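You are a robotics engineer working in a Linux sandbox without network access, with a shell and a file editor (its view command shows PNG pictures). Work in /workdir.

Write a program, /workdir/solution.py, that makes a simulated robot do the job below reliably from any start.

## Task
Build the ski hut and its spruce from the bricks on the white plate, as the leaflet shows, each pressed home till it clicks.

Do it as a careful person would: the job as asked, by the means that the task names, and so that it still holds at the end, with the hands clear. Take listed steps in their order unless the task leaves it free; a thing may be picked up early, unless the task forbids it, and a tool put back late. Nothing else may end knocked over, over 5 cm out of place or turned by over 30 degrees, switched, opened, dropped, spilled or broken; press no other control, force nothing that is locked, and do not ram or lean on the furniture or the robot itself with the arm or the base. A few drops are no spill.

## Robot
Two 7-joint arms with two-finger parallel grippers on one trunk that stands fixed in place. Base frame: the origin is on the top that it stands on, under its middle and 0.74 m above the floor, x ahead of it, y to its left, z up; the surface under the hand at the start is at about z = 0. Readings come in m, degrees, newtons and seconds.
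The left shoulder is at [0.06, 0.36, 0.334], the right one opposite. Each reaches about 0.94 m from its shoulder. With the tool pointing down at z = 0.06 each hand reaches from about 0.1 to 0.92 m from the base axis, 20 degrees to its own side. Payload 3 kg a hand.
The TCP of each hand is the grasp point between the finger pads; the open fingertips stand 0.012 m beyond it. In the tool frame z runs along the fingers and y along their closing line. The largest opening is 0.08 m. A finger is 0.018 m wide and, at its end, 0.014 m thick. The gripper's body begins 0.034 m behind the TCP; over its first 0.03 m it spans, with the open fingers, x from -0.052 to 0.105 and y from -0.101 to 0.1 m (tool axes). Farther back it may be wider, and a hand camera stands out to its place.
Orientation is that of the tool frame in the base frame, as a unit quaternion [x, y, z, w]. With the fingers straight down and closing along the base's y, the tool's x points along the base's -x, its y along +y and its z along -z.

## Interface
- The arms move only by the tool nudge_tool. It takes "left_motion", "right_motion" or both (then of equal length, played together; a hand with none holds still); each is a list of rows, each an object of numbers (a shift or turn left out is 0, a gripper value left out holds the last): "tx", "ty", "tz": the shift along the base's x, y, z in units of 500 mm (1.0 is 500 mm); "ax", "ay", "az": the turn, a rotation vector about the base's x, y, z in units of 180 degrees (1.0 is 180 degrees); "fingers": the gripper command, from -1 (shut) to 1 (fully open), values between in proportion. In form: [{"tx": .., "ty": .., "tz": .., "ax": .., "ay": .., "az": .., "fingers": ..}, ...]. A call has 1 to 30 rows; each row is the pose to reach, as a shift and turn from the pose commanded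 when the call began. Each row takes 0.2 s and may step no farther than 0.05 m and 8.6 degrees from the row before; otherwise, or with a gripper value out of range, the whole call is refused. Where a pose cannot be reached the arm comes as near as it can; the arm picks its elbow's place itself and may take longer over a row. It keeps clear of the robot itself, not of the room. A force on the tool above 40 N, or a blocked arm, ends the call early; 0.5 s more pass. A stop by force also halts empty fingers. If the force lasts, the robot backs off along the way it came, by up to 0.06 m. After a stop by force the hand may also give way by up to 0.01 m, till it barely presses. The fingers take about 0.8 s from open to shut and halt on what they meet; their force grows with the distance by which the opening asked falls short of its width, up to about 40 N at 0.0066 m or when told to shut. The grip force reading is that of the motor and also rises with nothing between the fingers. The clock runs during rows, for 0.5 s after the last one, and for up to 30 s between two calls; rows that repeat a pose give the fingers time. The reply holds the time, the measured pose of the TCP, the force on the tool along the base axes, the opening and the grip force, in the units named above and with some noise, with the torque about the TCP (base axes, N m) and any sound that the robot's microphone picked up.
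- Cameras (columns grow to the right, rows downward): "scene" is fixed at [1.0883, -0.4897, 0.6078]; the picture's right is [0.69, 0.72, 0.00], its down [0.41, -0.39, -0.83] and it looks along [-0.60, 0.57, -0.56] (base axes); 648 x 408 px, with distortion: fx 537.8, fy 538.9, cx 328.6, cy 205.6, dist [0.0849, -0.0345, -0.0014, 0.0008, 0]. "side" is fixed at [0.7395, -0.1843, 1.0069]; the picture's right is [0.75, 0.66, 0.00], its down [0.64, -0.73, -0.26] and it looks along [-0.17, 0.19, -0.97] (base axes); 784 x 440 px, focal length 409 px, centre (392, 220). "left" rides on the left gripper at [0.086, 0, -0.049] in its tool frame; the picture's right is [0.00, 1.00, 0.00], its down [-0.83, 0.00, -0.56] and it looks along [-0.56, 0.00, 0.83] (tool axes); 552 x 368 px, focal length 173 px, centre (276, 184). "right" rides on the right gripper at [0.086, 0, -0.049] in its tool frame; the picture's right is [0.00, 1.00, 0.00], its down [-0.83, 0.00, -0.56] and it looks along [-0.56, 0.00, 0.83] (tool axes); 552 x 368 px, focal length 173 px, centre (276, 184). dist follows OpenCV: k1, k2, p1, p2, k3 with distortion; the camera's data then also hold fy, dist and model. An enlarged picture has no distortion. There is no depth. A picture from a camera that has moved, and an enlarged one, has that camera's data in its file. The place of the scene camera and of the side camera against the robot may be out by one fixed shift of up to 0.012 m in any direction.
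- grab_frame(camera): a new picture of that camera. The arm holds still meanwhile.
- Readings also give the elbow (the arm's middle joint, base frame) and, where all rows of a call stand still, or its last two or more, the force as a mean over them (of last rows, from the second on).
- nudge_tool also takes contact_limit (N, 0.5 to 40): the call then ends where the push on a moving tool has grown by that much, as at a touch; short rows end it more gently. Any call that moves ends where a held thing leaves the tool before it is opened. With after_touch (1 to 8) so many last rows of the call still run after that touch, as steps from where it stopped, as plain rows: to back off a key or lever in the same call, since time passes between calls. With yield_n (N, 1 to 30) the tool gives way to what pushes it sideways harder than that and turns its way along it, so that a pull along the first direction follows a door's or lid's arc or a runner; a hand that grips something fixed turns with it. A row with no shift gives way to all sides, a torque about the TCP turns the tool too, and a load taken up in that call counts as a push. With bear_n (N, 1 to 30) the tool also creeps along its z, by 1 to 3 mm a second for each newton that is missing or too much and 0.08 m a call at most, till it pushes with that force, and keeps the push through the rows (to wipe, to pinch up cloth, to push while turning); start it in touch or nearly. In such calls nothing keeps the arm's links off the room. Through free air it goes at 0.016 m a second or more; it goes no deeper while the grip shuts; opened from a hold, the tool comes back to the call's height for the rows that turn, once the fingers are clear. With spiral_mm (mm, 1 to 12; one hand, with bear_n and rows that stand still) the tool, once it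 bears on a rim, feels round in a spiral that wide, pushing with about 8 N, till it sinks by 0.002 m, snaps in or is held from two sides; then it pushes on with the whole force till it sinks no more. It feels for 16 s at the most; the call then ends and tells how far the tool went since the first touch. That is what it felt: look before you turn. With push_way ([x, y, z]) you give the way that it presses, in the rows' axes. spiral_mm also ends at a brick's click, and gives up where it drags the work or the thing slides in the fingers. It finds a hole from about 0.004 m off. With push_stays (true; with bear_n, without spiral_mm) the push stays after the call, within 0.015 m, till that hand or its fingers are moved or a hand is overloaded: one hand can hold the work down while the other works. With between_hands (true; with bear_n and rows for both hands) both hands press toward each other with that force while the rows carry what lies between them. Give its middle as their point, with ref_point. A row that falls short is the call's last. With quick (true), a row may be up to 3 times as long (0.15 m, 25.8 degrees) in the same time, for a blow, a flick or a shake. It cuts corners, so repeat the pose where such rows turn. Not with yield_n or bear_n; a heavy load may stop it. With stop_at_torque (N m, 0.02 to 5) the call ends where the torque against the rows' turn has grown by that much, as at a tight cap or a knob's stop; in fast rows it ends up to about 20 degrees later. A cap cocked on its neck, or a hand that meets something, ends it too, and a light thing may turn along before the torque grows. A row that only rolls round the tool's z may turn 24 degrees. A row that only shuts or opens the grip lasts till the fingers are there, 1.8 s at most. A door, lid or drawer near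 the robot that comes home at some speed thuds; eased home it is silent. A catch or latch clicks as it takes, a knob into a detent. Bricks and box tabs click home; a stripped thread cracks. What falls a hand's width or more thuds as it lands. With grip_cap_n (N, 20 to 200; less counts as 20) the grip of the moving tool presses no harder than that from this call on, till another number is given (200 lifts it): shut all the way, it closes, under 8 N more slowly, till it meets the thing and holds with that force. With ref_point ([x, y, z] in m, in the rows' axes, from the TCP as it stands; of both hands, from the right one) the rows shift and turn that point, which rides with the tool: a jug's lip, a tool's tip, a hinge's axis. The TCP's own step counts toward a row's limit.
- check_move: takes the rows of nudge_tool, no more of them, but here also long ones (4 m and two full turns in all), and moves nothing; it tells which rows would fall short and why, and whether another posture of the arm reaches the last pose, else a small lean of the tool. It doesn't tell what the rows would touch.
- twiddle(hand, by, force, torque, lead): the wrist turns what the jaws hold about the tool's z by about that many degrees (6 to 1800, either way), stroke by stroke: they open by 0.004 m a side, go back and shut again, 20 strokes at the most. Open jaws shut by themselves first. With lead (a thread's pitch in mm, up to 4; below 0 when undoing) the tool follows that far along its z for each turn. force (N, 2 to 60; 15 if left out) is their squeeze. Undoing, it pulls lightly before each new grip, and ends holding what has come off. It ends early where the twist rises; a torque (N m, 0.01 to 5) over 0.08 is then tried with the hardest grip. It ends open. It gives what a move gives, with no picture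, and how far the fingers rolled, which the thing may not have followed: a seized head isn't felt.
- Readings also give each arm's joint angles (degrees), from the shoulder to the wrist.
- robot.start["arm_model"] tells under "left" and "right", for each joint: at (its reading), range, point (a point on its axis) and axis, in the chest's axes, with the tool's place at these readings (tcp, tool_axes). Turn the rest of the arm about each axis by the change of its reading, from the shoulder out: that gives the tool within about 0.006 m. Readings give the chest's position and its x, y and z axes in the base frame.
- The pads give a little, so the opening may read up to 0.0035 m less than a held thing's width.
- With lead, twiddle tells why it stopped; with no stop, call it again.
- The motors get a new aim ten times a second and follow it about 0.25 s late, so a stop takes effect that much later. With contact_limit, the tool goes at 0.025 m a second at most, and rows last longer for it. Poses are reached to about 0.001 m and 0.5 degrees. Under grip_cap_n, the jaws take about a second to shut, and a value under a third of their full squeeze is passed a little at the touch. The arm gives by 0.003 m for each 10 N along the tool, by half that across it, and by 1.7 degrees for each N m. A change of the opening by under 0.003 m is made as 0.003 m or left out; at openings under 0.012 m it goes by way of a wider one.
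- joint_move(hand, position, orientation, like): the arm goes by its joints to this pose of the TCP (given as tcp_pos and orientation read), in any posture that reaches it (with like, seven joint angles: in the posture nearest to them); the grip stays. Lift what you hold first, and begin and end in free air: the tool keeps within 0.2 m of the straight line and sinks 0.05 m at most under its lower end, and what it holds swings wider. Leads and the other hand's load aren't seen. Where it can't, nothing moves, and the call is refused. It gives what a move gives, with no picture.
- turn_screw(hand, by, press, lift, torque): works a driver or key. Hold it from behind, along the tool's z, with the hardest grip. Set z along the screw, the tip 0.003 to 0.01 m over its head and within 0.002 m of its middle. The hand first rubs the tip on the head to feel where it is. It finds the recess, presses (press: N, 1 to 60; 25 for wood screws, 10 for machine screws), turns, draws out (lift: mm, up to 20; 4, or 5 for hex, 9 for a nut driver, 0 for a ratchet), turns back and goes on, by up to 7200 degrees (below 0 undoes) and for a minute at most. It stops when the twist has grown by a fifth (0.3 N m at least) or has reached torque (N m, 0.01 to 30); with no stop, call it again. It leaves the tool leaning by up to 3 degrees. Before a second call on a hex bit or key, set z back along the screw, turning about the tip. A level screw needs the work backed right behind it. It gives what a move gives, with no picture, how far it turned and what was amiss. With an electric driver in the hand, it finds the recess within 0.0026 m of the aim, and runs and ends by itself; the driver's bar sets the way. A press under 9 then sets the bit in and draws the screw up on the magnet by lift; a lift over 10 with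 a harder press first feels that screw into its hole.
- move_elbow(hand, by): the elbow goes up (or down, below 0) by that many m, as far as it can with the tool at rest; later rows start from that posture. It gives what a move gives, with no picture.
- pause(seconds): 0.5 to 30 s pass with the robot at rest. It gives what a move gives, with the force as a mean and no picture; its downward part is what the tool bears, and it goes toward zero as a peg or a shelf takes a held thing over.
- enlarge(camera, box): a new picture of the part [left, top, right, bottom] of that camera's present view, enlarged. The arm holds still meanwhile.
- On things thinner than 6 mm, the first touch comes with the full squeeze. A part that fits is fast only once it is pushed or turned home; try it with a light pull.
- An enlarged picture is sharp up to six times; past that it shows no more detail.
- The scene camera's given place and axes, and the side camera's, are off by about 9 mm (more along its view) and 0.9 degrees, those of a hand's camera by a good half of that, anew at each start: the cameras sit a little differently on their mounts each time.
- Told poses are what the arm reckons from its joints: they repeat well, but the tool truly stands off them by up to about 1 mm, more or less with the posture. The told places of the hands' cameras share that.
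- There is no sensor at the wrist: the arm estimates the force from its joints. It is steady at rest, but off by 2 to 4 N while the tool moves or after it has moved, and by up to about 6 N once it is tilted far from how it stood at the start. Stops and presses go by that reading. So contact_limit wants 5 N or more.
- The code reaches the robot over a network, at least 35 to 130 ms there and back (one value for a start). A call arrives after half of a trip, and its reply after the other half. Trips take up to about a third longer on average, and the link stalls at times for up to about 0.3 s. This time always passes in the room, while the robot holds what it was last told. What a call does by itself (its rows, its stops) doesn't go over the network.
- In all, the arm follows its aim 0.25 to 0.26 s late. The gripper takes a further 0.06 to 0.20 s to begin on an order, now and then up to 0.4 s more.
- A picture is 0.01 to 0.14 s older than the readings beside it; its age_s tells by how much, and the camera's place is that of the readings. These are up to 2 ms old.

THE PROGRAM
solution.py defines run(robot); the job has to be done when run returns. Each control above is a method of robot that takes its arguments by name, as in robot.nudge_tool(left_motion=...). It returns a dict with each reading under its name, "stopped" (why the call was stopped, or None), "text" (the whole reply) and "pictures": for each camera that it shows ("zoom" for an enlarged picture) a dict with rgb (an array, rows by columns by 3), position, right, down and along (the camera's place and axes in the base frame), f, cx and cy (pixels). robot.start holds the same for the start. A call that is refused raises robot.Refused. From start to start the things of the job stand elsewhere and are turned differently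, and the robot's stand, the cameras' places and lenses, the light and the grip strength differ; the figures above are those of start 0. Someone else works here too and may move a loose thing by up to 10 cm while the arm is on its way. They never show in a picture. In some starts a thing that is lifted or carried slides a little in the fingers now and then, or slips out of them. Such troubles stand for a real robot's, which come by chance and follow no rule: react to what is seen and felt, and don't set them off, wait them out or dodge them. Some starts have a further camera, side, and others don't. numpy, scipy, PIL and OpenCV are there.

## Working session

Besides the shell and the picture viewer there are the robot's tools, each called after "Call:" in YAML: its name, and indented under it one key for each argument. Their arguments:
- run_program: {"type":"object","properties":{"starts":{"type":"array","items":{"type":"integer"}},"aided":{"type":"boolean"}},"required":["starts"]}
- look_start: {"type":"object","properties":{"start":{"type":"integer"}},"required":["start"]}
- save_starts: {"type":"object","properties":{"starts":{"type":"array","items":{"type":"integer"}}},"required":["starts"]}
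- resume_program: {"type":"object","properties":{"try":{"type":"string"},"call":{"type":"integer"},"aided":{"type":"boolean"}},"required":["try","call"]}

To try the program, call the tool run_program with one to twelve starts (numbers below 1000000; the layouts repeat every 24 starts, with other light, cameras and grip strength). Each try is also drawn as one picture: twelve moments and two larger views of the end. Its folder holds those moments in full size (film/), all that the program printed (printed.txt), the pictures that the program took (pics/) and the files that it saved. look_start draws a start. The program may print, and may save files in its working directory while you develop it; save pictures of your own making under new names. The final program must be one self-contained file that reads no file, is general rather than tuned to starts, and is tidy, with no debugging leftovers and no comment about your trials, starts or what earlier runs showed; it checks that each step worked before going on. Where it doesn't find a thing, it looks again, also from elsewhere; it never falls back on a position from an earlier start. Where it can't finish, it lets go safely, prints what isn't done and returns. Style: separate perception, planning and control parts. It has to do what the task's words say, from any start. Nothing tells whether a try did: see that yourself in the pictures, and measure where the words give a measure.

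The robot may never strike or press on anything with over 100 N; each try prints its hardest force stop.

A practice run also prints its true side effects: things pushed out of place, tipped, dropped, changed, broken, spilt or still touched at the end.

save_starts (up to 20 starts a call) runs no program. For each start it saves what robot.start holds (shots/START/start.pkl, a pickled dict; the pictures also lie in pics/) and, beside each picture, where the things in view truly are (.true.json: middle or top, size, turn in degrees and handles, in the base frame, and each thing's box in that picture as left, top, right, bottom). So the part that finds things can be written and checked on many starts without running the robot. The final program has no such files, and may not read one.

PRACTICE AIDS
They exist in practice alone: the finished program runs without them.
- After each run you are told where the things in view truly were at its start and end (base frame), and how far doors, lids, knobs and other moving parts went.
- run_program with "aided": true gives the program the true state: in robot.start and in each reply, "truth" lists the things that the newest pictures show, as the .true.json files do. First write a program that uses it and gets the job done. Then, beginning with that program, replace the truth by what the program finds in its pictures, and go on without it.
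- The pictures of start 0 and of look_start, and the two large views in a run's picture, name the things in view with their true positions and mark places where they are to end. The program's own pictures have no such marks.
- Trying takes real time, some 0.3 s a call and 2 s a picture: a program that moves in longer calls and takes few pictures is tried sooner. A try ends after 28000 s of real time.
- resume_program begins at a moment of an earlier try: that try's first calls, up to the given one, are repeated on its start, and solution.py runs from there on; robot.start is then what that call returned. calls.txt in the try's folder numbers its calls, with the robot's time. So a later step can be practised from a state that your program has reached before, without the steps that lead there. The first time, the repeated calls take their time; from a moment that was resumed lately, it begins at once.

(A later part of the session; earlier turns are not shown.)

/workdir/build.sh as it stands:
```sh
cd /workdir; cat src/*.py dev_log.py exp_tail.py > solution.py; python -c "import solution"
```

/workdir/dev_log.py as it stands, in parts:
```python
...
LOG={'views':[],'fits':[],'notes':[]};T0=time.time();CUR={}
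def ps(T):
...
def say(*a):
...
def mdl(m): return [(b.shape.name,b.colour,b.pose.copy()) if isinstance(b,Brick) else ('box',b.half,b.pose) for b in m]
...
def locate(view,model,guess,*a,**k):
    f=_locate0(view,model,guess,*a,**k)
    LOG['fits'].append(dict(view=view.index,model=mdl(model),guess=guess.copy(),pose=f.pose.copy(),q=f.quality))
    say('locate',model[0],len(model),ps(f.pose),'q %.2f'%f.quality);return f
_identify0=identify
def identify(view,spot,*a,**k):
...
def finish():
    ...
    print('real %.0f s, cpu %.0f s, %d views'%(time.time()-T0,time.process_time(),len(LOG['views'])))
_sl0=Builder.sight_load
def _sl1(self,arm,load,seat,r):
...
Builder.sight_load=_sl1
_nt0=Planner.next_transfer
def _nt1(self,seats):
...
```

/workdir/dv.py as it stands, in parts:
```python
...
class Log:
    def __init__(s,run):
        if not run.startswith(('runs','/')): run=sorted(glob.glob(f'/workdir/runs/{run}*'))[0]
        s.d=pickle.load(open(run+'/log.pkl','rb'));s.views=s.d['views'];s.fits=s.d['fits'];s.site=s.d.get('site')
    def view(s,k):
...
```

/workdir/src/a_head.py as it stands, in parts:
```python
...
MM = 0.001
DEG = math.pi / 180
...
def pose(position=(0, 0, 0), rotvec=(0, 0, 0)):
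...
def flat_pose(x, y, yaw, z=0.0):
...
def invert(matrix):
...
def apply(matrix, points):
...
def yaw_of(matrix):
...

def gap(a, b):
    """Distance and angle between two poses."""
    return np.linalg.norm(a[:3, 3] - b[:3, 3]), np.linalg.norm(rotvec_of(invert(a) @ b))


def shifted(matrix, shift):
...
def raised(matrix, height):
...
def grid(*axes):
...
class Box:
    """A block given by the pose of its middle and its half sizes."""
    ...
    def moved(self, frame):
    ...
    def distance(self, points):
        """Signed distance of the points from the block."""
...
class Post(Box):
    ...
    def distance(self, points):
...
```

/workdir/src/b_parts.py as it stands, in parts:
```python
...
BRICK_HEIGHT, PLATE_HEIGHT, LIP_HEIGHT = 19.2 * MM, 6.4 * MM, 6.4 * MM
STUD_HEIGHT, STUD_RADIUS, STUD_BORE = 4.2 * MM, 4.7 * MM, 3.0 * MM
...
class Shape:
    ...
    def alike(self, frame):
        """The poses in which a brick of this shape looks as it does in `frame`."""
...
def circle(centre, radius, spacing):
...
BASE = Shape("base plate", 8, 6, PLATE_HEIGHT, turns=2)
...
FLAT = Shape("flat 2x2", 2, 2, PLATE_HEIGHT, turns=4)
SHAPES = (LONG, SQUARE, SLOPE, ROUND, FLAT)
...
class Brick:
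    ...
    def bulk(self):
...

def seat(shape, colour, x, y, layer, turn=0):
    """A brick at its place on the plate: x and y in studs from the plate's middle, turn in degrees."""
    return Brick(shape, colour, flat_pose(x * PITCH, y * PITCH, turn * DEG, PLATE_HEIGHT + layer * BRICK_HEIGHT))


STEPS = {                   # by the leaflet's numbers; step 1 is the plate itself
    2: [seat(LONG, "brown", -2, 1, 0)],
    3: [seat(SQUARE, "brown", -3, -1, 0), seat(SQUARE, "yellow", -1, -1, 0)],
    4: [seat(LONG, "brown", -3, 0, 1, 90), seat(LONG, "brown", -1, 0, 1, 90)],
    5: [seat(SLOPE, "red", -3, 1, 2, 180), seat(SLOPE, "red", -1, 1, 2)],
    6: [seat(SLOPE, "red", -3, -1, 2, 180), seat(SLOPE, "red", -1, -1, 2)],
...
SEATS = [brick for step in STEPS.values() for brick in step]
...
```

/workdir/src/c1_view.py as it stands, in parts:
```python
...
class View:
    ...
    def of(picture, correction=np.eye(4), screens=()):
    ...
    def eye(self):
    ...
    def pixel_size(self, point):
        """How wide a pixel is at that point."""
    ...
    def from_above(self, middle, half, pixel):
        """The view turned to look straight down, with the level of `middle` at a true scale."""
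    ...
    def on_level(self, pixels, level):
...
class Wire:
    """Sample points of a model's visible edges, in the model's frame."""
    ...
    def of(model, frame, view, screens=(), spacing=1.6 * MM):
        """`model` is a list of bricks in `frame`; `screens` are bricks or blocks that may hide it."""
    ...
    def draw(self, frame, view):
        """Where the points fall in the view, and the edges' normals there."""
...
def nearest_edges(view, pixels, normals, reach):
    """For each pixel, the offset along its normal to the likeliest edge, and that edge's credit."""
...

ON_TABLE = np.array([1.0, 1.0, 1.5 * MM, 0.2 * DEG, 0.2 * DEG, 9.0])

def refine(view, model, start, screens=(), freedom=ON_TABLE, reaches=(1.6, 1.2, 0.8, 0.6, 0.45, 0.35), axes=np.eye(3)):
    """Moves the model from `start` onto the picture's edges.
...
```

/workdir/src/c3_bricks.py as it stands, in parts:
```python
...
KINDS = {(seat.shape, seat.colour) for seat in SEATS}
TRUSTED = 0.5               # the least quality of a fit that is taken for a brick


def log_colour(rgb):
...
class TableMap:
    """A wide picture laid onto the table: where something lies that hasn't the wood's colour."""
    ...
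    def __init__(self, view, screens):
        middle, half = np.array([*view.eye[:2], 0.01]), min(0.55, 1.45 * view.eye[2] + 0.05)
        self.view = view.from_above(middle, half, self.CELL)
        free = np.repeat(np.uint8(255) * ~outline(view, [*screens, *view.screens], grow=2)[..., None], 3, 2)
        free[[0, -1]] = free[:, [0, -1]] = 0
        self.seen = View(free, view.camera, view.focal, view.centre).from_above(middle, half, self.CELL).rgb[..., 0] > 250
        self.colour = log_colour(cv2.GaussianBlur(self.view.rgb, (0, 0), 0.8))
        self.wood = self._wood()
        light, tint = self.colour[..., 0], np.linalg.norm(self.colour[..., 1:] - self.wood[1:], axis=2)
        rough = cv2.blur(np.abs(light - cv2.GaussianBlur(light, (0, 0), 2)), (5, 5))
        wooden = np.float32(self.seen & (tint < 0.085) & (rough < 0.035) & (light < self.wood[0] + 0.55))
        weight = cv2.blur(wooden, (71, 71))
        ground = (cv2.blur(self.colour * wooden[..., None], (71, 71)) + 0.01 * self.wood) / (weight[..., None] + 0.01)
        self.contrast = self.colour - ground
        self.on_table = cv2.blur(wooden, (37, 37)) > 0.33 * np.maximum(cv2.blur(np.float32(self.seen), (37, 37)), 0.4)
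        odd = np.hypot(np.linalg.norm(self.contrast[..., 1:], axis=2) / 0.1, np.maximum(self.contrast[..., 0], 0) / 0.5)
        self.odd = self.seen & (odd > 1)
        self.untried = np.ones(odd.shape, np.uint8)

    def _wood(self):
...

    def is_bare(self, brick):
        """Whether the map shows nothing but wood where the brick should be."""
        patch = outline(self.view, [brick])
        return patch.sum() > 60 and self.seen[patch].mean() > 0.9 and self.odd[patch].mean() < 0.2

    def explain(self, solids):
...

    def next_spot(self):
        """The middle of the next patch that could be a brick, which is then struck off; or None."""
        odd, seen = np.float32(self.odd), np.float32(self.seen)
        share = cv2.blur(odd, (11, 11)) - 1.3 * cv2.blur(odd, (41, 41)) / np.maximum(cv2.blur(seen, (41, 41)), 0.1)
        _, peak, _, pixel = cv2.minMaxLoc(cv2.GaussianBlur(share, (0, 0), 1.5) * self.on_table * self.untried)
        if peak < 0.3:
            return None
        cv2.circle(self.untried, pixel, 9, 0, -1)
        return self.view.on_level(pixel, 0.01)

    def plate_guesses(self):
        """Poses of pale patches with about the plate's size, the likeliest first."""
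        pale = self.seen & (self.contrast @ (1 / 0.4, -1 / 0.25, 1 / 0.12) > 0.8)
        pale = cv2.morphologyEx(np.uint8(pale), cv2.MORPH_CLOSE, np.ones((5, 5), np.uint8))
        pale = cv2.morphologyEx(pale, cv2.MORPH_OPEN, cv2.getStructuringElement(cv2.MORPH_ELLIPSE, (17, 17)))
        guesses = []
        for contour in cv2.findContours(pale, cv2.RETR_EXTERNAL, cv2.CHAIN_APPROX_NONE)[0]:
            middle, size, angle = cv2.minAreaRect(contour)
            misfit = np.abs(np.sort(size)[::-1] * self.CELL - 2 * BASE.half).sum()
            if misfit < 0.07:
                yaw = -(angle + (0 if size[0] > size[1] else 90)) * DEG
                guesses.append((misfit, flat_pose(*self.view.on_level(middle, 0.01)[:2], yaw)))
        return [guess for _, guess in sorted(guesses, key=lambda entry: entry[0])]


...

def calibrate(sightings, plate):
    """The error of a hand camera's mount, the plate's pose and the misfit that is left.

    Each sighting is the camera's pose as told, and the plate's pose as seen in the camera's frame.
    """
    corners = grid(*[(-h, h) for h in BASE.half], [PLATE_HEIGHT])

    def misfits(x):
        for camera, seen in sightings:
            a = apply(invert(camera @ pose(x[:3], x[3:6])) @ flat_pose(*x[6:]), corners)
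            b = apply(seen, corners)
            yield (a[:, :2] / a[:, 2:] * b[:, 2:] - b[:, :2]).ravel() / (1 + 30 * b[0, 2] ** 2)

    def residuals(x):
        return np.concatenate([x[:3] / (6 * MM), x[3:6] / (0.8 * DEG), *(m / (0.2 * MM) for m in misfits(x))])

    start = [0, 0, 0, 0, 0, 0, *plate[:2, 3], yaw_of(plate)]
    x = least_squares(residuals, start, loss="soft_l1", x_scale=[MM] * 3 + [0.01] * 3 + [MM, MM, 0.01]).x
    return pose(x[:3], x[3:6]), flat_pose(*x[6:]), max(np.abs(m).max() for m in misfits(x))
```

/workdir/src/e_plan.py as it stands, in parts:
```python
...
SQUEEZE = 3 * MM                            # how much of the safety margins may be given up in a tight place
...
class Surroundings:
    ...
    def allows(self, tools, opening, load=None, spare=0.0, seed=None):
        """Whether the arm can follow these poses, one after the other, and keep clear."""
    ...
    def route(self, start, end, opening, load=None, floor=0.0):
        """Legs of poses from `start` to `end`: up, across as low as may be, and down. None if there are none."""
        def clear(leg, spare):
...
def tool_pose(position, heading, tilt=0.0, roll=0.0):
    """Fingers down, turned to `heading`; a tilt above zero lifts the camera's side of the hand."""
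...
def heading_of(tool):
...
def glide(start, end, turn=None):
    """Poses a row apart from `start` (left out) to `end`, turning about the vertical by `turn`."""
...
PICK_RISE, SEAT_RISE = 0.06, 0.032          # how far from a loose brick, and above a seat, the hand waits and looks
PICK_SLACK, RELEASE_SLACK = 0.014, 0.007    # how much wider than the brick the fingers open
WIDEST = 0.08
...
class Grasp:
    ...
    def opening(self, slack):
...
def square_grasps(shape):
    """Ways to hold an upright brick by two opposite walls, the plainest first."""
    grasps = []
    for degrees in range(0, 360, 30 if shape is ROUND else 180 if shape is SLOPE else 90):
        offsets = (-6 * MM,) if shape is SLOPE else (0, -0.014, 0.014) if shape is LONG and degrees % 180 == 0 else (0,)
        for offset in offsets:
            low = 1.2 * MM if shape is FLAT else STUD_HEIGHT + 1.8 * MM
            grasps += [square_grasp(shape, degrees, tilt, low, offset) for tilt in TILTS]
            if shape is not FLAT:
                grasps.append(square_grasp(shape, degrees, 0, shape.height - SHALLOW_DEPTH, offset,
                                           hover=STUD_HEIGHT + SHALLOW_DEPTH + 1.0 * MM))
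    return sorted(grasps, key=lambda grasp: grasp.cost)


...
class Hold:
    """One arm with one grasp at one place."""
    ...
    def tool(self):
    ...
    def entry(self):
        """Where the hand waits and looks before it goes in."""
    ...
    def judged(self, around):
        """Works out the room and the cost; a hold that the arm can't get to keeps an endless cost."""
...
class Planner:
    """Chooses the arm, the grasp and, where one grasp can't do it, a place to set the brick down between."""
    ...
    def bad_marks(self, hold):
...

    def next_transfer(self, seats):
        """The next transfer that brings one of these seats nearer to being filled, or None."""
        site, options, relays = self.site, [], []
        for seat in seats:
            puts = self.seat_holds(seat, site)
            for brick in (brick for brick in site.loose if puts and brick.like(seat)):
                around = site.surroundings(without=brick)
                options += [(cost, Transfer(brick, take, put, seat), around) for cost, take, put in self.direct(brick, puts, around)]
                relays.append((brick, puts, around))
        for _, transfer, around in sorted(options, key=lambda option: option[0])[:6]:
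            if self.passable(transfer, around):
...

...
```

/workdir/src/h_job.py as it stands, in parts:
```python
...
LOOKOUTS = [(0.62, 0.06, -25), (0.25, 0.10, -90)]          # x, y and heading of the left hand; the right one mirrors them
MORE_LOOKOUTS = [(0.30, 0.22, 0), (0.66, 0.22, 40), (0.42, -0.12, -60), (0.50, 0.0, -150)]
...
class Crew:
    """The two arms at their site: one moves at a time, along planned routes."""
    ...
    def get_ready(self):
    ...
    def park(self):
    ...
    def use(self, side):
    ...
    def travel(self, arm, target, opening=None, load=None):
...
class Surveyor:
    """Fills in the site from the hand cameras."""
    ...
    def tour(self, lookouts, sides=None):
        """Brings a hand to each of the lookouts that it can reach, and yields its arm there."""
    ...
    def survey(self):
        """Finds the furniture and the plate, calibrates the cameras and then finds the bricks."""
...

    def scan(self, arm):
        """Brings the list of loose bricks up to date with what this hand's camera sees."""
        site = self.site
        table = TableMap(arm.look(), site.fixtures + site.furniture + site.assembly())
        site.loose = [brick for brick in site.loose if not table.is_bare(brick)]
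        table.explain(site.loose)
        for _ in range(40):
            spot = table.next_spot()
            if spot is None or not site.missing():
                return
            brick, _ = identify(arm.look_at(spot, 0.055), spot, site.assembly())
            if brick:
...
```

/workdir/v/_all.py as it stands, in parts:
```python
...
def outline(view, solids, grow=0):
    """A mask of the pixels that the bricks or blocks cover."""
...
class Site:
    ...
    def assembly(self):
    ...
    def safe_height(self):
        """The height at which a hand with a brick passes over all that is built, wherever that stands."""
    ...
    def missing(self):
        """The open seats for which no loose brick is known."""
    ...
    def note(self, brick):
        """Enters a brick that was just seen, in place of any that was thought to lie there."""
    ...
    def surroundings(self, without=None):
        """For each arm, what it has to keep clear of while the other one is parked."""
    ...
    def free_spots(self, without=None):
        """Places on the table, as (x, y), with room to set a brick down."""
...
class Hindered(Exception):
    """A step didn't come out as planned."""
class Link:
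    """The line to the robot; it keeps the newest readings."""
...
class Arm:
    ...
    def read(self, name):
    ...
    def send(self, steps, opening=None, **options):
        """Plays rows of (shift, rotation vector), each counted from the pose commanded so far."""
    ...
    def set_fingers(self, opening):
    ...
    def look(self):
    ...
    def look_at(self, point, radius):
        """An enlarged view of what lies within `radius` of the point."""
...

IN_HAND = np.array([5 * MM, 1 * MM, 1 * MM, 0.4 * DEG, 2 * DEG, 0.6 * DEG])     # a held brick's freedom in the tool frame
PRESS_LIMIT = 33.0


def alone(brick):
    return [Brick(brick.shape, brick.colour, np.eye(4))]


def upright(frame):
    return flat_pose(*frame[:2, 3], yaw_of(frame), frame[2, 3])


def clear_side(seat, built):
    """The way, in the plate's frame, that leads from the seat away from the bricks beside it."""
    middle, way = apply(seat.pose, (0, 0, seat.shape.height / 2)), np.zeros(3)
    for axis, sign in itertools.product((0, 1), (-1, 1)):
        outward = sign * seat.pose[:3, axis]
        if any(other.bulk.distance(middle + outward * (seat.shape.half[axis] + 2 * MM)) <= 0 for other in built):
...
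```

```bash
cd /workdir && python - <<'E'
import re
def sub(f,a,b,n=1):
    s=open(f).read(); assert a in s,(f,a); open(f,'w').write(s.replace(a,b,n))
sub('src/e_plan.py',"low = 1.2 * MM if shape is FLAT else STUD_HEIGHT + 1.8 * MM","low = 1.5 * MM if shape is FLAT else STUD_HEIGHT + 3.5 * MM")
sub('src/c1_view.py',"ON_TABLE = np.array([1.0, 1.0, 1.5 * MM, 0.2 * DEG, 0.2 * DEG, 9.0])",
"""ON_TABLE = np.array([1.0, 1.0, 1.5 * MM, 0.2 * DEG, 0.2 * DEG, 9.0])""")
sub('src/c3_bricks.py','''    def plate_guesses(self):''','''    def assembly_guesses(self, model, frame):
        """Poses within 0.15 m of `frame` where the model's outline covers what isn't wood, the likeliest first."""
        evidence, found = np.where(self.seen, np.float32(self.odd), np.float32(0.4)), []
        rows, columns = np.indices(evidence.shape)
        places = self.view.on_level(np.dstack([columns, rows]), 0.01)
        near = np.linalg.norm(places[..., :2] - frame[:2, 3], axis=2) < 0.15
        for yaw in np.arange(0, 360, 8) * DEG:
            window = self.view.from_above(np.array([*frame[:2, 3], 0.01]), 0.13, self.CELL)
            bricks = [brick.moved(flat_pose(*frame[:2, 3], yaw)) for brick in model]
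            inside, around = outline(window, bricks), outline(window, bricks, grow=5)
            template = inside / inside.sum() - 0.7 * (around & ~inside) / (around & ~inside).sum()
            scores = cv2.filter2D(evidence, -1, np.float32(template)) * near
            found.append((scores.max(), flat_pose(*places.reshape(-1, 3)[scores.argmax(), :2], yaw)))
        guesses = []
        for _, guess in sorted(found, key=lambda entry: -entry[0]):
            if not any(np.all(np.less(gap(guess, other), (0.012, 10 * DEG))) for other in guesses):
                guesses.append(guess)
        return guesses

    def plate_guesses(self):''')
sub('src/c3_bricks.py','''        for yaw in np.arange(0, 360, 8) * DEG:
            window = self.view.from_above(np.array([*frame[:2, 3], 0.01]), 0.13, self.CELL)
''','''        window = self.view.from_above(np.array([*frame[:2, 3], 0.01]), 0.13, self.CELL)
        for yaw in np.arange(0, 360, 8) * DEG:
''')
sub('src/c3_bricks.py','''def calibrate(sightings, plate):''','''IN_HAND = np.array([5 * MM, 1 * MM, 1 * MM, 0.4 * DEG, 2 * DEG, 0.6 * DEG])     # a held brick's freedom in the tool frame


def locate_held(view, tool, load, screens, slid):
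    """The best fit of a held brick, given in the tool frame; if it may have `slid`, between the pads too."""
    model, starts = alone(load), [tool @ load.pose]
    if slid:
        wire = Wire.of(model, starts[0], view, screens, spacing=3 * MM)
        slides = grid(np.arange(-8, 8.1, 2) * MM, np.arange(-6, 10.1, 2) * MM, np.arange(-24, 25, 4) * DEG)
        frames = [tool @ pose((x, 0, z), (0, pitch, 0)) @ load.pose for x, z, pitch in slides]
        merits = [nearest_edges(view, *wire.draw(frame, view), 0.7 * MM / view.pixel_size(frame[:3, 3]))[1].mean() for frame in frames]
        starts += [frames[k] for k in np.argsort(merits)[-8:]]
    fits = [refine(view, model, start, screens, IN_HAND, axes=tool[:3, :3]) for start in starts]
    return max(fits, key=lambda fit: fit.quality + 0.02 * (fit is fits[0]))


def calibrate(sightings, plate):''')
sub('src/b_parts.py','''def seat(shape''','''def alone(brick):
    """A model that holds just this brick, in its own frame."""
    return [Brick(brick.shape, brick.colour, np.eye(4))]


def seat(shape''')
sub('src/a_head.py','''def gap(a, b):''','''def levelled(matrix, z=0.0):
    return flat_pose(*matrix[:2, 3], yaw_of(matrix), z)


def gap(a, b):''')

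sub('src/e_plan.py','''    def next_transfer(self, seats):''','''    def way_to_set_down(self, side, tool, load):
        """A hold on the nearest free spot where the arm can leave the brick that it has, or None."""
        around, spots = self.site.surroundings(), self.site.free_spots()
        grasp = Grasp(invert(load.pose), np.ptp(apply(load.pose, load.shape.corners)[:, 1]), 0)
        spots = spots[np.argsort(np.linalg.norm(spots - tool[:2, 3], axis=1))]
        for spot, turn in itertools.product(spots, np.array([0, 45, -45, 90, -90]) * DEG):
            put = Hold(side, grasp, flat_pose(*spot, yaw_of(tool @ load.pose) + turn)).judged(around)
            if put.cost < 0.4 and not self.bad_marks(put) and around[side].route(tool, put.entry, grasp.width, load) is not None:
                return put
        return None

    def next_transfer(self, seats):''')

sub('src/h_job.py','''    def scan(self, arm):
        """Brings the list of loose bricks up to date with what this hand's camera sees."""
        site = self.site
        table = TableMap(arm.look(), site.fixtures + site.furniture + site.assembly())
        site.loose = [brick for brick in site.loose if not table.is_bare(brick)]
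        table.explain(site.loose)
        for _ in range(40):
            spot = table.next_spot()
            if spot is None or not site.missing():
                return
''','''    def track_plate(self, arm):
        """Finds the plate with what is built on it, also if it was pushed away; tells whether it was found."""
        site = self.site
        fit = locate(arm.look_at(site.plate[:3, 3], 0.1), site.model(), site.plate, 6 * MM, 2 * DEG)
        if fit.quality < PLATE_TRUSTED:
            table = TableMap(arm.look(), site.fixtures + site.furniture)
            guesses = table.assembly_guesses(site.model(), site.plate)[:4]
            view = arm.look_at(guesses[0][:3, 3], 0.11)
            fit = max([fit, *(locate(view, site.model(), guess, 0.018, 7 * DEG) for guess in guesses)], key=lambda fit: fit.quality)
        if fit.quality > TRUSTED:
            frames = [fit.pose] if site.built else BASE.alike(fit.pose)
            site.plate = levelled(min(frames, key=lambda frame: gap(frame, site.plate)[1]))
        return fit.quality > TRUSTED

    def review(self):
        """Looks the site over again, from as many places as it takes to find the plate and all the bricks."""
        found = False
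        for arm in itertools.chain(self.look_over(self.site.working), self.tour(LOOKOUTS), self.tour(MORE_LOOKOUTS)):
            found = found or self.track_plate(arm)
            self.scan(arm)
            if found and not self.site.missing():
                return
        if not found:
            raise Hindered("the white plate isn't found")

    def look_over(self, side):
        """Lifts the working hand to where it sees far around, and yields its arm there."""
        if side:
            arm = self.crew.arms[side]
            around = self.site.surroundings()[side]
            for height in (0.3, 0.22, 0.15):
                if around.allows(glide(arm.tool, raised(arm.tool, height - arm.tool[2, 3])), WIDEST):
                    arm.go(raised(arm.tool, height - arm.tool[2, 3]), WIDEST)
                    yield arm
                    break

    def scan(self, arm, near=None):
        """Brings the list of loose bricks up to date with what this hand's camera sees."""
        site = self.site
        table = TableMap(arm.look(), site.fixtures + site.furniture + site.assembly())
        site.loose = [brick for brick in site.loose if not table.is_bare(brick)]
        table.explain(site.loose)
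        for spot in itertools.islice(iter(table.next_spot, ()), 40):
            if not site.missing() and (near is None or math.dist(spot[:2], near[:2]) > 0.08):
                continue
''')
sub('src/h_job.py','for spot in itertools.islice(iter(table.next_spot, ()), 40):','for spot in itertools.islice(table.spots(), 40):')
sub('src/c3_bricks.py','''    def next_spot(self):
        """The middle of the next patch that could be a brick, which is then struck off; or None."""
        odd, seen = np.float32(self.odd), np.float32(self.seen)
        share = cv2.blur(odd, (11, 11)) - 1.3 * cv2.blur(odd, (41, 41)) / np.maximum(cv2.blur(seen, (41, 41)), 0.1)
        _, peak, _, pixel = cv2.minMaxLoc(cv2.GaussianBlur(share, (0, 0), 1.5) * self.on_table * self.untried)
        if peak < 0.3:
            return None
        cv2.circle(self.untried, pixel, 9, 0, -1)
        return self.view.on_level(pixel, 0.01)
''','''    def spots(self):
        """Yields the middles of unexplained patches that could be bricks, the plainest first."""
        untried, seen = np.uint8(self.on_table), np.maximum(cv2.blur(np.float32(self.seen), (41, 41)), 0.1)
        while True:
            odd = np.float32(self.odd)
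            share = cv2.blur(odd, (11, 11)) - 1.3 * cv2.blur(odd, (41, 41)) / seen
            _, peak, _, pixel = cv2.minMaxLoc(cv2.GaussianBlur(share, (0, 0), 1.5) * untried)
            if peak < 0.3:
                return
            cv2.circle(untried, pixel, 9, 0, -1)
            yield self.view.on_level(pixel, 0.01)
''')
sub('src/c3_bricks.py','''        self.untried = np.ones(odd.shape, np.uint8)
''','')
sub('src/c3_bricks.py','''TRUSTED = 0.5               # the least quality of a fit that is taken for a brick
''','''TRUSTED = 0.5               # the least quality of a fit that is taken for a brick
PLATE_TRUSTED = 0.65        # under this a fit of the plate may be out by a row of studs
''')
E
cat > src/i_build.py <<'E'
# ======================================================================================
# Control: handling one brick
# ======================================================================================

PRESS_LIMIT = 35.0          # newtons
EMPTY = 0.02                # fingers that are shut further than this hold no brick


def clear_side(seat, built):
    """The way, in the plate's frame, that leads from the seat away from the bricks beside it."""
    middle, way = apply(seat.pose, (0, 0, seat.shape.height / 2)), np.zeros(3)
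    for axis, sign in itertools.product((0, 1), (-1, 1)):
        outward = sign * seat.pose[:3, axis]
        if any(other.bulk.distance(middle + outward * (seat.shape.half[axis] + 2 * MM)) <= 0 for other in built):
            way -= outward
    return way


class Handler:
    """Picks, sets down and seats bricks with the working arm."""

    def __init__(self, crew, surveyor):
        self.crew, self.site, self.surveyor = crew, crew.site, surveyor
        self.load = None        # the brick in the fingers, in the tool frame

    @property
    def arm(self):
        return self.crew.arms[self.site.working]

    def held(self):
        if self.arm.opening < EMPTY:
            raise Hindered(f"the {self.load} has slipped out")
        return self.load.moved(self.arm.tool)

    def let_go(self, slack):
        self.arm.set_fingers(min(WIDEST, self.arm.opening + slack))
        self.load = None

    # ---- on the table

    def pick(self, brick, take):
        arm, site = self.crew.use(take.side), self.site
        self.crew.travel(arm, take.entry, take.grasp.opening(PICK_SLACK))
        self.surveyor.scan(arm, near=brick.pose[:3, 3])
        fit = locate(arm.look_at(brick.bulk.pose[:3, 3], 0.05), alone(brick), take.frame, 0.008, 6 * DEG, site.assembly())
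        site.loose = [other for other in site.loose if gap(other.pose, brick.pose)[0] > 0.02]
        if fit.quality < TRUSTED:
            raise Hindered(f"the {brick} isn't where it was")
        take.frame = levelled(fit.pose)
        if take.judged(site.surroundings()).room < -SQUEEZE - MM:
            raise Hindered(f"there is no room round the {brick}")
        arm.go(shifted(take.tool, 0.5 * (take.entry - take.tool)[:3, 3]))
        arm.go(take.tool, contact_limit=9)
        arm.set_fingers(0)
        if arm.opening < EMPTY:
            raise Hindered(f"the fingers have missed the {brick}")
        self.load = Brick(brick.shape, brick.colour, invert(arm.tool) @ take.frame)
        self.load.pose[1, 3] = 0
        arm.go(take.entry)

    def set_down(self, put):
        arm, load = self.arm, self.load
        self.crew.travel(arm, put.entry, load=load)
        if not TableMap(arm.look(), [self.held()]).is_bare(Brick(load.shape, "", put.frame), seen=0.3):
            raise Hindered("the spot for the brick isn't free")
        lowest = apply(put.tool @ load.pose, load.shape.corners)[:, 2].min()
        arm.go(raised(put.tool, 0.012 - lowest))
        arm.send([((0, 0, -0.004 * k), (0, 0, 0)) for k in (1, 2, 3)], contact_limit=7)
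        spot = self.held().bulk.pose[:3, 3]
        self.let_go(PICK_SLACK)
        arm.go(put.entry)
        brick, _ = identify(arm.look_at(spot, 0.06), spot, self.site.assembly(), [load.shape])
        if brick is None:
            raise Hindered(f"the {load} isn't seen where it was set down")
        self.site.note(brick)

    # ---- on the plate

    def sight(self, seat, radius):
        """Measures the held brick and the plate in one picture."""
        site, arm = self.site, self.arm
        view = arm.look_at((self.held().bulk.pose[:3, 3] + apply(site.plate, seat.pose[:3, 3])) / 2, radius)
        fit = locate_held(view, arm.tool, self.load, site.assembly(), slid=False)
        if fit.quality < 0.62:
            fit = locate_held(view, arm.tool, self.load, site.assembly(), slid=True)
        if fit.quality < TRUSTED - 0.1:
            raise Hindered(f"the {self.load} has moved in the fingers")
        self.load.pose = invert(arm.tool) @ fit.pose
        fit = locate(view, site.model(), site.plate, 5 * MM, 1 * DEG, [self.held()])
        if fit.quality < TRUSTED:
            raise Hindered("the plate isn't where it was")
        site.plate = levelled(fit.pose, fit.pose[2, 3])

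    def aim(self, seat, height, aside=0.0):
        """The tool's pose that has the held brick so high over its seat and so far off its neighbours."""
        shift = clear_side(seat, self.site.built) * aside + (0, 0, height)
        return self.site.plate @ shifted(seat.pose, shift) @ invert(self.load.pose)

    def align(self, seat, height):
        """Looks and corrects till the held brick hangs squarely over its seat."""
        for _ in range(5):
            self.sight(seat, 0.055)
            target, corners = self.aim(seat, height), self.load.shape.corners
            miss = np.abs(apply(target @ self.load.pose, corners) - apply(self.held().pose, corners))
            if miss[:, :2].max() < 0.5 * MM and miss[:, 2].max() < 0.9 * MM:
                return
            self.arm.go(target)

    def place(self, seat, put):
        site, arm = self.site, self.arm
        overview = raised(put.entry, max(0, site.safe_height() - put.entry[2, 3]))
        self.crew.travel(arm, overview, load=self.load)
        self.sight(seat, 0.06 + 0.6 * gap(overview, put.tool)[0])
        height = put.grasp.hover or STUD_HEIGHT + 2 * MM
        arm.go(self.aim(seat, BRICK_HEIGHT + STUD_HEIGHT + 4 * MM, 2 * MM))
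        arm.go(self.aim(seat, height, 2 * MM), contact_limit=9)
        self.align(seat, height)
        clicked = False if put.grasp.hover else self.press(height - STUD_HEIGHT)
        self.let_go(RELEASE_SLACK)
        arm.go(raised(arm.tool, SEAT_RISE))
        if not clicked:
            self.press_from_above(seat)
        site.built.append(seat)
        fit = locate(arm.look_at(apply(site.plate, seat.pose[:3, 3]), 0.07), site.model(), site.plate, 5 * MM, 2 * DEG)
        site.plate = levelled(fit.pose)

    def press_from_above(self, seat):
        """Presses a brick that rests over its seat home with the shut fingers."""
        site, arm = self.site, self.arm
        resting = site.plate @ raised(seat.pose, STUD_HEIGHT)
        view = arm.look_at(resting[:3, 3], 0.055)
        fit = locate(view, alone(seat), resting, 5 * MM, 6 * DEG, site.assembly())
        site.plate = levelled(locate(view, site.model(), site.plate, 5 * MM, 1 * DEG, [Brick(seat.shape, "", fit.pose)]).pose)
        say("rests", ps(invert(site.plate @ seat.pose) @ fit.pose))
        top = apply(fit.pose, seat.shape.studs.mean(0)) + (0, 0, STUD_HEIGHT + TIP + 2 * MM)
        arm.set_fingers(0)
        arm.go(tool_pose(top, heading_of(arm.tool)))
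        clicked = self.press(2 * MM)
        arm.go(raised(arm.tool, SEAT_RISE))
        if not clicked:
            raise Hindered(f"the {seat} hasn't clicked")

    def press(self, free):
        """Pushes straight down, `free` of the way through air, till a click is heard; then takes the push off."""
        arm = self.arm
        start, idle = arm.tool[:3, 3], arm.read("wrist_force")[2]
        ordered, step, clicked = np.zeros(3), free + 2 * MM, False
        while not clicked and arm.read("wrist_force")[2] - idle < PRESS_LIMIT and -ordered[2] < free + 0.024:
            shift = np.append((start - arm.tool[:3, 3])[:2], -step)
            reply = arm.send([(shift * k / 2, (0, 0, 0)) for k in (1, 2)])
            ordered = arm.tool[:3, 3] - start if reply["stopped"] else ordered + shift
            clicked, step = "click" in reply["text"], 2 * MM
            say("press", np.round(ordered * 1e3, 1), np.round((arm.tool[:3, 3] - start) * 1e3, 1), arm.read("wrist_force"), clicked, reply["stopped"])
            if reply["stopped"]:
                break
        arm.send([(arm.tool[:3, 3] - start - ordered, (0, 0, 0))])
        return clicked


E
cat > src/j_run.py <<'E'
# ======================================================================================
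# Control: the job, step by step
# ======================================================================================

MOST_SETBACKS = 8           # for one brick


class Builder:
    def __init__(self, robot):
        self.crew = Crew(robot)
        self.site, self.surveyor, self.planner = self.crew.site, Surveyor(self.crew), Planner(self.crew.site)
        self.handler = Handler(self.crew, self.surveyor)

    def build(self):
        self.crew.get_ready()
        self.surveyor.survey()
        self.site.plate = min(BASE.alike(self.site.plate), key=self.planner.trouble_with)
        self.go_on()

    def go_on(self):
        for seats in STEPS.values():
            while any(seat not in self.site.built for seat in seats):
                self.fill_one([seat for seat in seats if seat not in self.site.built])
        self.crew.park()

    def fill_one(self, seats):
        """Gets a brick onto one of these seats, whatever goes wrong on the way."""
        unsure = bool(self.site.missing())
        for _ in range(MOST_SETBACKS):
            try:
                if unsure:
                    self.recover()
                unsure = False
                if self.advance(seats):
                    self.planner.failures.clear()
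                    return
            except Hindered as trouble:
                print(f"Setback: {trouble}.")
                unsure = True
        raise Hindered(f"the {seats[0]} can't be brought home")

    def advance(self, seats):
        """Carries out the next transfer; tells whether it has filled a seat."""
        transfer = self.planner.next_transfer(seats)
        if transfer is None:
            raise Hindered(f"no way is found to bring the {seats[0]} to its place")
        hold = transfer.take
        try:
            self.handler.pick(transfer.brick, hold)
            hold = transfer.put
            self.handler.place(transfer.seat, hold) if transfer.seat else self.handler.set_down(hold)
        except Hindered:
            self.planner.failures.append(hold)
            raise
        return transfer.seat is not None

    def recover(self):
        """Draws the hand back, frees it and looks the site over again."""
        self.free_hand()
        self.surveyor.review()

    def free_hand(self):
        handler, site = self.handler, self.site
        if site.working is None:
            return
        arm = handler.arm
        if arm.opening < EMPTY:
            handler.load = None
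        arm.go(raised(arm.tool, max(0, site.safe_height() - arm.tool[2, 3])))
        if handler.load:
            put = self.planner.way_to_set_down(arm.side, arm.tool, handler.load)
            if put is None:
                raise Hindered(f"there is no spot to leave the {handler.load}")
            self.planner.failures.append(put)
            handler.set_down(put)


E
python - <<'E'
def sub(f,a,b,n=1):
    s=open(f).read(); assert a in s,(f,a); open(f,'w').write(s.replace(a,b,n))
import os; os.chdir('/workdir')
sub('src/c3_bricks.py','''    def is_bare(self, brick):
        """Whether the map shows nothing but wood where the brick should be."""
        patch = outline(self.view, [brick])
        return patch.sum() > 60 and self.seen[patch].mean() > 0.9 and self.odd[patch].mean() < 0.2
''','''    def is_bare(self, brick, seen=0.9):
        """Whether the map shows at least that share of the brick's place, and nothing but wood there."""
        patch = outline(self.view, [brick])
        return patch.sum() > 60 and self.seen[patch].mean() > seen and self.odd[patch & self.seen].mean() < 0.2
''')
s=open('dev_log.py').read()
a=s.index('_sl0=Builder.sight_load'); b=s.index('_nt0=Planner.next_transfer')
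s=s[:a]+'''_lh0=locate_held
def locate_held(view,tool,load,screens,slid):
    t=time.process_time();f=_lh0(view,tool,load,screens,slid)
    LOG['fits'].append(dict(view=view.index,model=mdl(alone(load)),pose=f.pose.copy(),q=f.quality,screens=mdl(screens)))
    say('  held',load,ps(invert(tool)@f.pose),'q %.2f'%f.quality,'SLID cpu %.1f'%(time.process_time()-t) if slid else '');return f
_sl0=Handler.sight
def _sl1(self,seat,r):
    _sl0(self,seat,r);say('    off seat',ps(invert(self.site.plate@seat.pose)@self.arm.tool@self.load.pose))
Handler.sight=_sl1
_call0=Link.call
def _call1(self,control,**a):
    CUR['link']=self
    try: r=_call0(self,control,**a)
    finally: CUR['calls']=CUR.get('calls',0)+1
    heard=[l for l in r['text'].split('\\n') if 'heard' in l]
    if r.get('stopped') or heard: say('!!',control,r.get('stopped'),heard)
    if r.get('truth'):
        LOG.setdefault('truth',[]).append((r.get('time_s') or self.reading['time_s'],CUR['calls'],[(t['name'],t.get('centre'),t.get('yaw'),t.get('tilt')) for t in r['truth']]))
    return r
Link.call=_call1
_adv0=Builder.advance
def _adv1(self,seats):
    s=self.site;CUR['site']=s
    LOG.setdefault('states',[]).append(dict(call=CUR.get('calls',0),plate=s.plate.copy(),loose=mdl(s.loose),furniture=mdl(s.furniture),built=[SEATS.index(b) for b in s.built],ground=[np.array(g) for g in s.ground],working=s.working,arms={k:(a.correction.copy(),a.mount.copy()) for k,a in self.crew.arms.items()}))
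    say('STATE',len(LOG['states'])-1,'call',CUR.get('calls',0))
    return _adv0(self,seats)
Builder.advance=_adv1
_hi0=Hindered.__init__
def _hi1(self,*a):
    _hi0(self,*a);say('HINDERED',*a)
Hindered.__init__=_hi1
'''+s[b:]
s=s.replace("""    LOG['fits'].append(dict(view=view.index,model=mdl(model),guess=guess.copy(),pose=f.pose.copy(),q=f.quality))""",
"""    LOG['fits'].append(dict(view=view.index,model=mdl(model),guess=guess.copy(),pose=f.pose.copy(),q=f.quality,screens=mdl(a[2]) if len(a)>2 else []))""")
s=s.replace("'q %.2f'%f.quality);return f\n_identify0","'q %.2f (%.2f %.2f)'%(f.quality,f.share(f.wire.on_stud),f.share(~f.wire.on_stud)));return f\n_identify0")
open('dev_log.py','w').write(s)
E
cat > exp_tail.py <<'E'
STATE=None
def run(robot):
    if STATE:
        import base64
        st=pickle.loads(base64.b64decode(STATE));SH={s.name:s for s in (BASE,)+SHAPES}
        unm=lambda m:[Box(p,c) if n=='box' else Brick(SH[n],c,p) for n,c,p in m]
        class R:
            def __getattr__(s,n): return getattr(robot,n)
        r=R();r.start=dict(robot.start);r.start['pictures']={k:robot.grab_frame(camera=k)['pictures'][k] for k in ('left','right')}
        b=Builder(r);s=b.site;s.plate=st['plate'];s.loose=unm(st['loose']);s.furniture=unm(st['furniture']);s.built=[SEATS[k] for k in st['built']];s.ground=st['ground'];s.working=st['working']
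        for k,(c,m) in st['arms'].items(): b.crew.arms[k].correction=c;b.crew.arms[k].mount=m
        CUR['calls']=st['call']+2;CUR['site']=s;job=b.go_on
    else:
        b=Builder(robot);job=b.build
    try: job()
    except Exception: print(traceback.format_exc()[-400:])
    print('built',len(b.site.built));finish()
E
cat > resume.py <<'E'
import sys,glob,pickle,base64,os
run=sorted(glob.glob(f'/workdir/runs/{sys.argv[1]}*'))[0]
st=pickle.load(open(run+'/log.pkl','rb'))['states'][int(sys.argv[2])]
os.system('sh /workdir/build.sh')
s=open('/workdir/solution.py').read().replace('STATE=None','STATE=%r'%base64.b64encode(pickle.dumps(st)))
open('/workdir/solution.py','w').write(s)
print(os.path.basename(run),'call',st['call'],'built',len(st['built']))
E
sh build.sh
```

```text
(no output)
```

Call:
run_program:
  starts: [18]
  aided: true

```text
start 18: the program ran to its end; ended at 935 s after 908 calls; force stops 0; side effects: none; picture: runs/012_start18/film.png
truly, at the start (base frame, m): white base plate middle [0.516, 0.004, 0.005], turned 2.0 degrees; brown two-by-four brick middle [0.664, -0.138, 0.012], turned 13.0 degrees; brown two-by-two brick middle [0.502, 0.124, 0.012], turned -94.0 degrees; yellow two-by-two brick middle [0.353, -0.033, 0.012], turned 176.0 degrees; brown two-by-four brick middle [0.242, 0.211, 0.012], turned 28.0 degrees; brown two-by-four brick middle [0.641, 0.028, 0.012], turned 12.0 degrees; red two-by-two sloped brick middle [0.192, -0.078, 0.012], turned 10.0 degrees; red two-by-two sloped brick middle [0.198, -0.22, 0.012], turned -6.0 degrees; red two-by-two sloped brick middle [0.324, 0.162, 0.012], turned -19.0 degrees; red two-by-two sloped brick middle [0.816, 0.128, 0.012], turned -25.0 degrees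; grey two-by-two brick middle [0.483, -0.107, 0.012], turned -178.0 degrees; white two-by-two building plate middle [0.76, -0.049, 0.005], turned -110.0 degrees; brown round brick middle [0.637, -0.054, 0.012], turned 86.0 degrees; green two-by-four brick middle [0.716, 0.115, 0.012], turned -54.0 degrees; green two-by-two sloped brick middle [0.493, -0.188, 0.012], turned 115.0 degrees; green two-by-two sloped brick middle [0.386, 0.135, 0.012], turned -120.0 degrees
truly, at the end (base frame, m): white base plate middle [0.52, 0.0, 0.005], turned 3.0 degrees; brown two-by-four brick middle [0.504, -0.001, 0.037], turned 93.0 degrees; brown two-by-two brick middle [0.473, -0.019, 0.018], turned -87.0 degrees; yellow two-by-two brick middle [0.505, -0.017, 0.018], turned -177.0 degrees; brown two-by-four brick middle [0.472, -0.003, 0.037], turned 93.0 degrees; brown two-by-four brick middle [0.488, 0.014, 0.018], turned 3.0 degrees; red two-by-two sloped brick middle [0.504, 0.015, 0.057], turned 3.0 degrees; red two-by-two sloped brick middle [0.472, 0.013, 0.057], turned -177.0 degrees; red two-by-two sloped brick middle [0.473, -0.019, 0.057], turned -177.0 degrees; red two-by-two sloped brick middle [0.505, -0.017, 0.057], turned 3.0 degrees; grey two-by-two brick middle [0.483, -0.107, 0.012], turned -178.0 degrees; white two-by-two building plate middle [0.76, -0.049, 0.005], turned -110.0 degrees; brown round brick middle [0.637, -0.054, 0.012], turned 86.0 degrees; green two-by-four brick middle [0.716, 0.115, 0.012], turned -54.0 degrees; green two-by-two sloped brick middle [0.493, -0.188, 0.012], turned 115.0 degrees; green two-by-two sloped brick middle [0.386, 0.135, 0.012], turned -120.0 degrees
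Setback: the red slope hasn't clicked.
Setback: no way is found to bring the red slope to its place.
Setback: no way is found to bring the red slope to its place.
Setback: no way is found to bring the red slope to its place.
Setback: no way is found to bring the red slope to its place.
Setback: no way is found to bring the red slope to its place.
Setback: no way is found to bring the red slope to its place.
4, in build
    self.go_on()
    ~~~~~~~~~~^^
  File "solution.py", line 1899, in go_on
    self.fill_one([seat for seat in seats if seat not in self.site.built])
    ~~~~~~~~~~~~~^^^^^^^^^^^^^^^^^^^^^^^^^^^^^^^^^^^^^^^^^^^^^^^^^^^^^^^^^
  File "solution.py", line 1916, in fill_one
    raise Hindered(f"the {seats[0]} can't be brought home")
<run_path>.Hindered: the red slope can't be brought home

built 8
real 1294 s, cpu 170 s, 502 views
```

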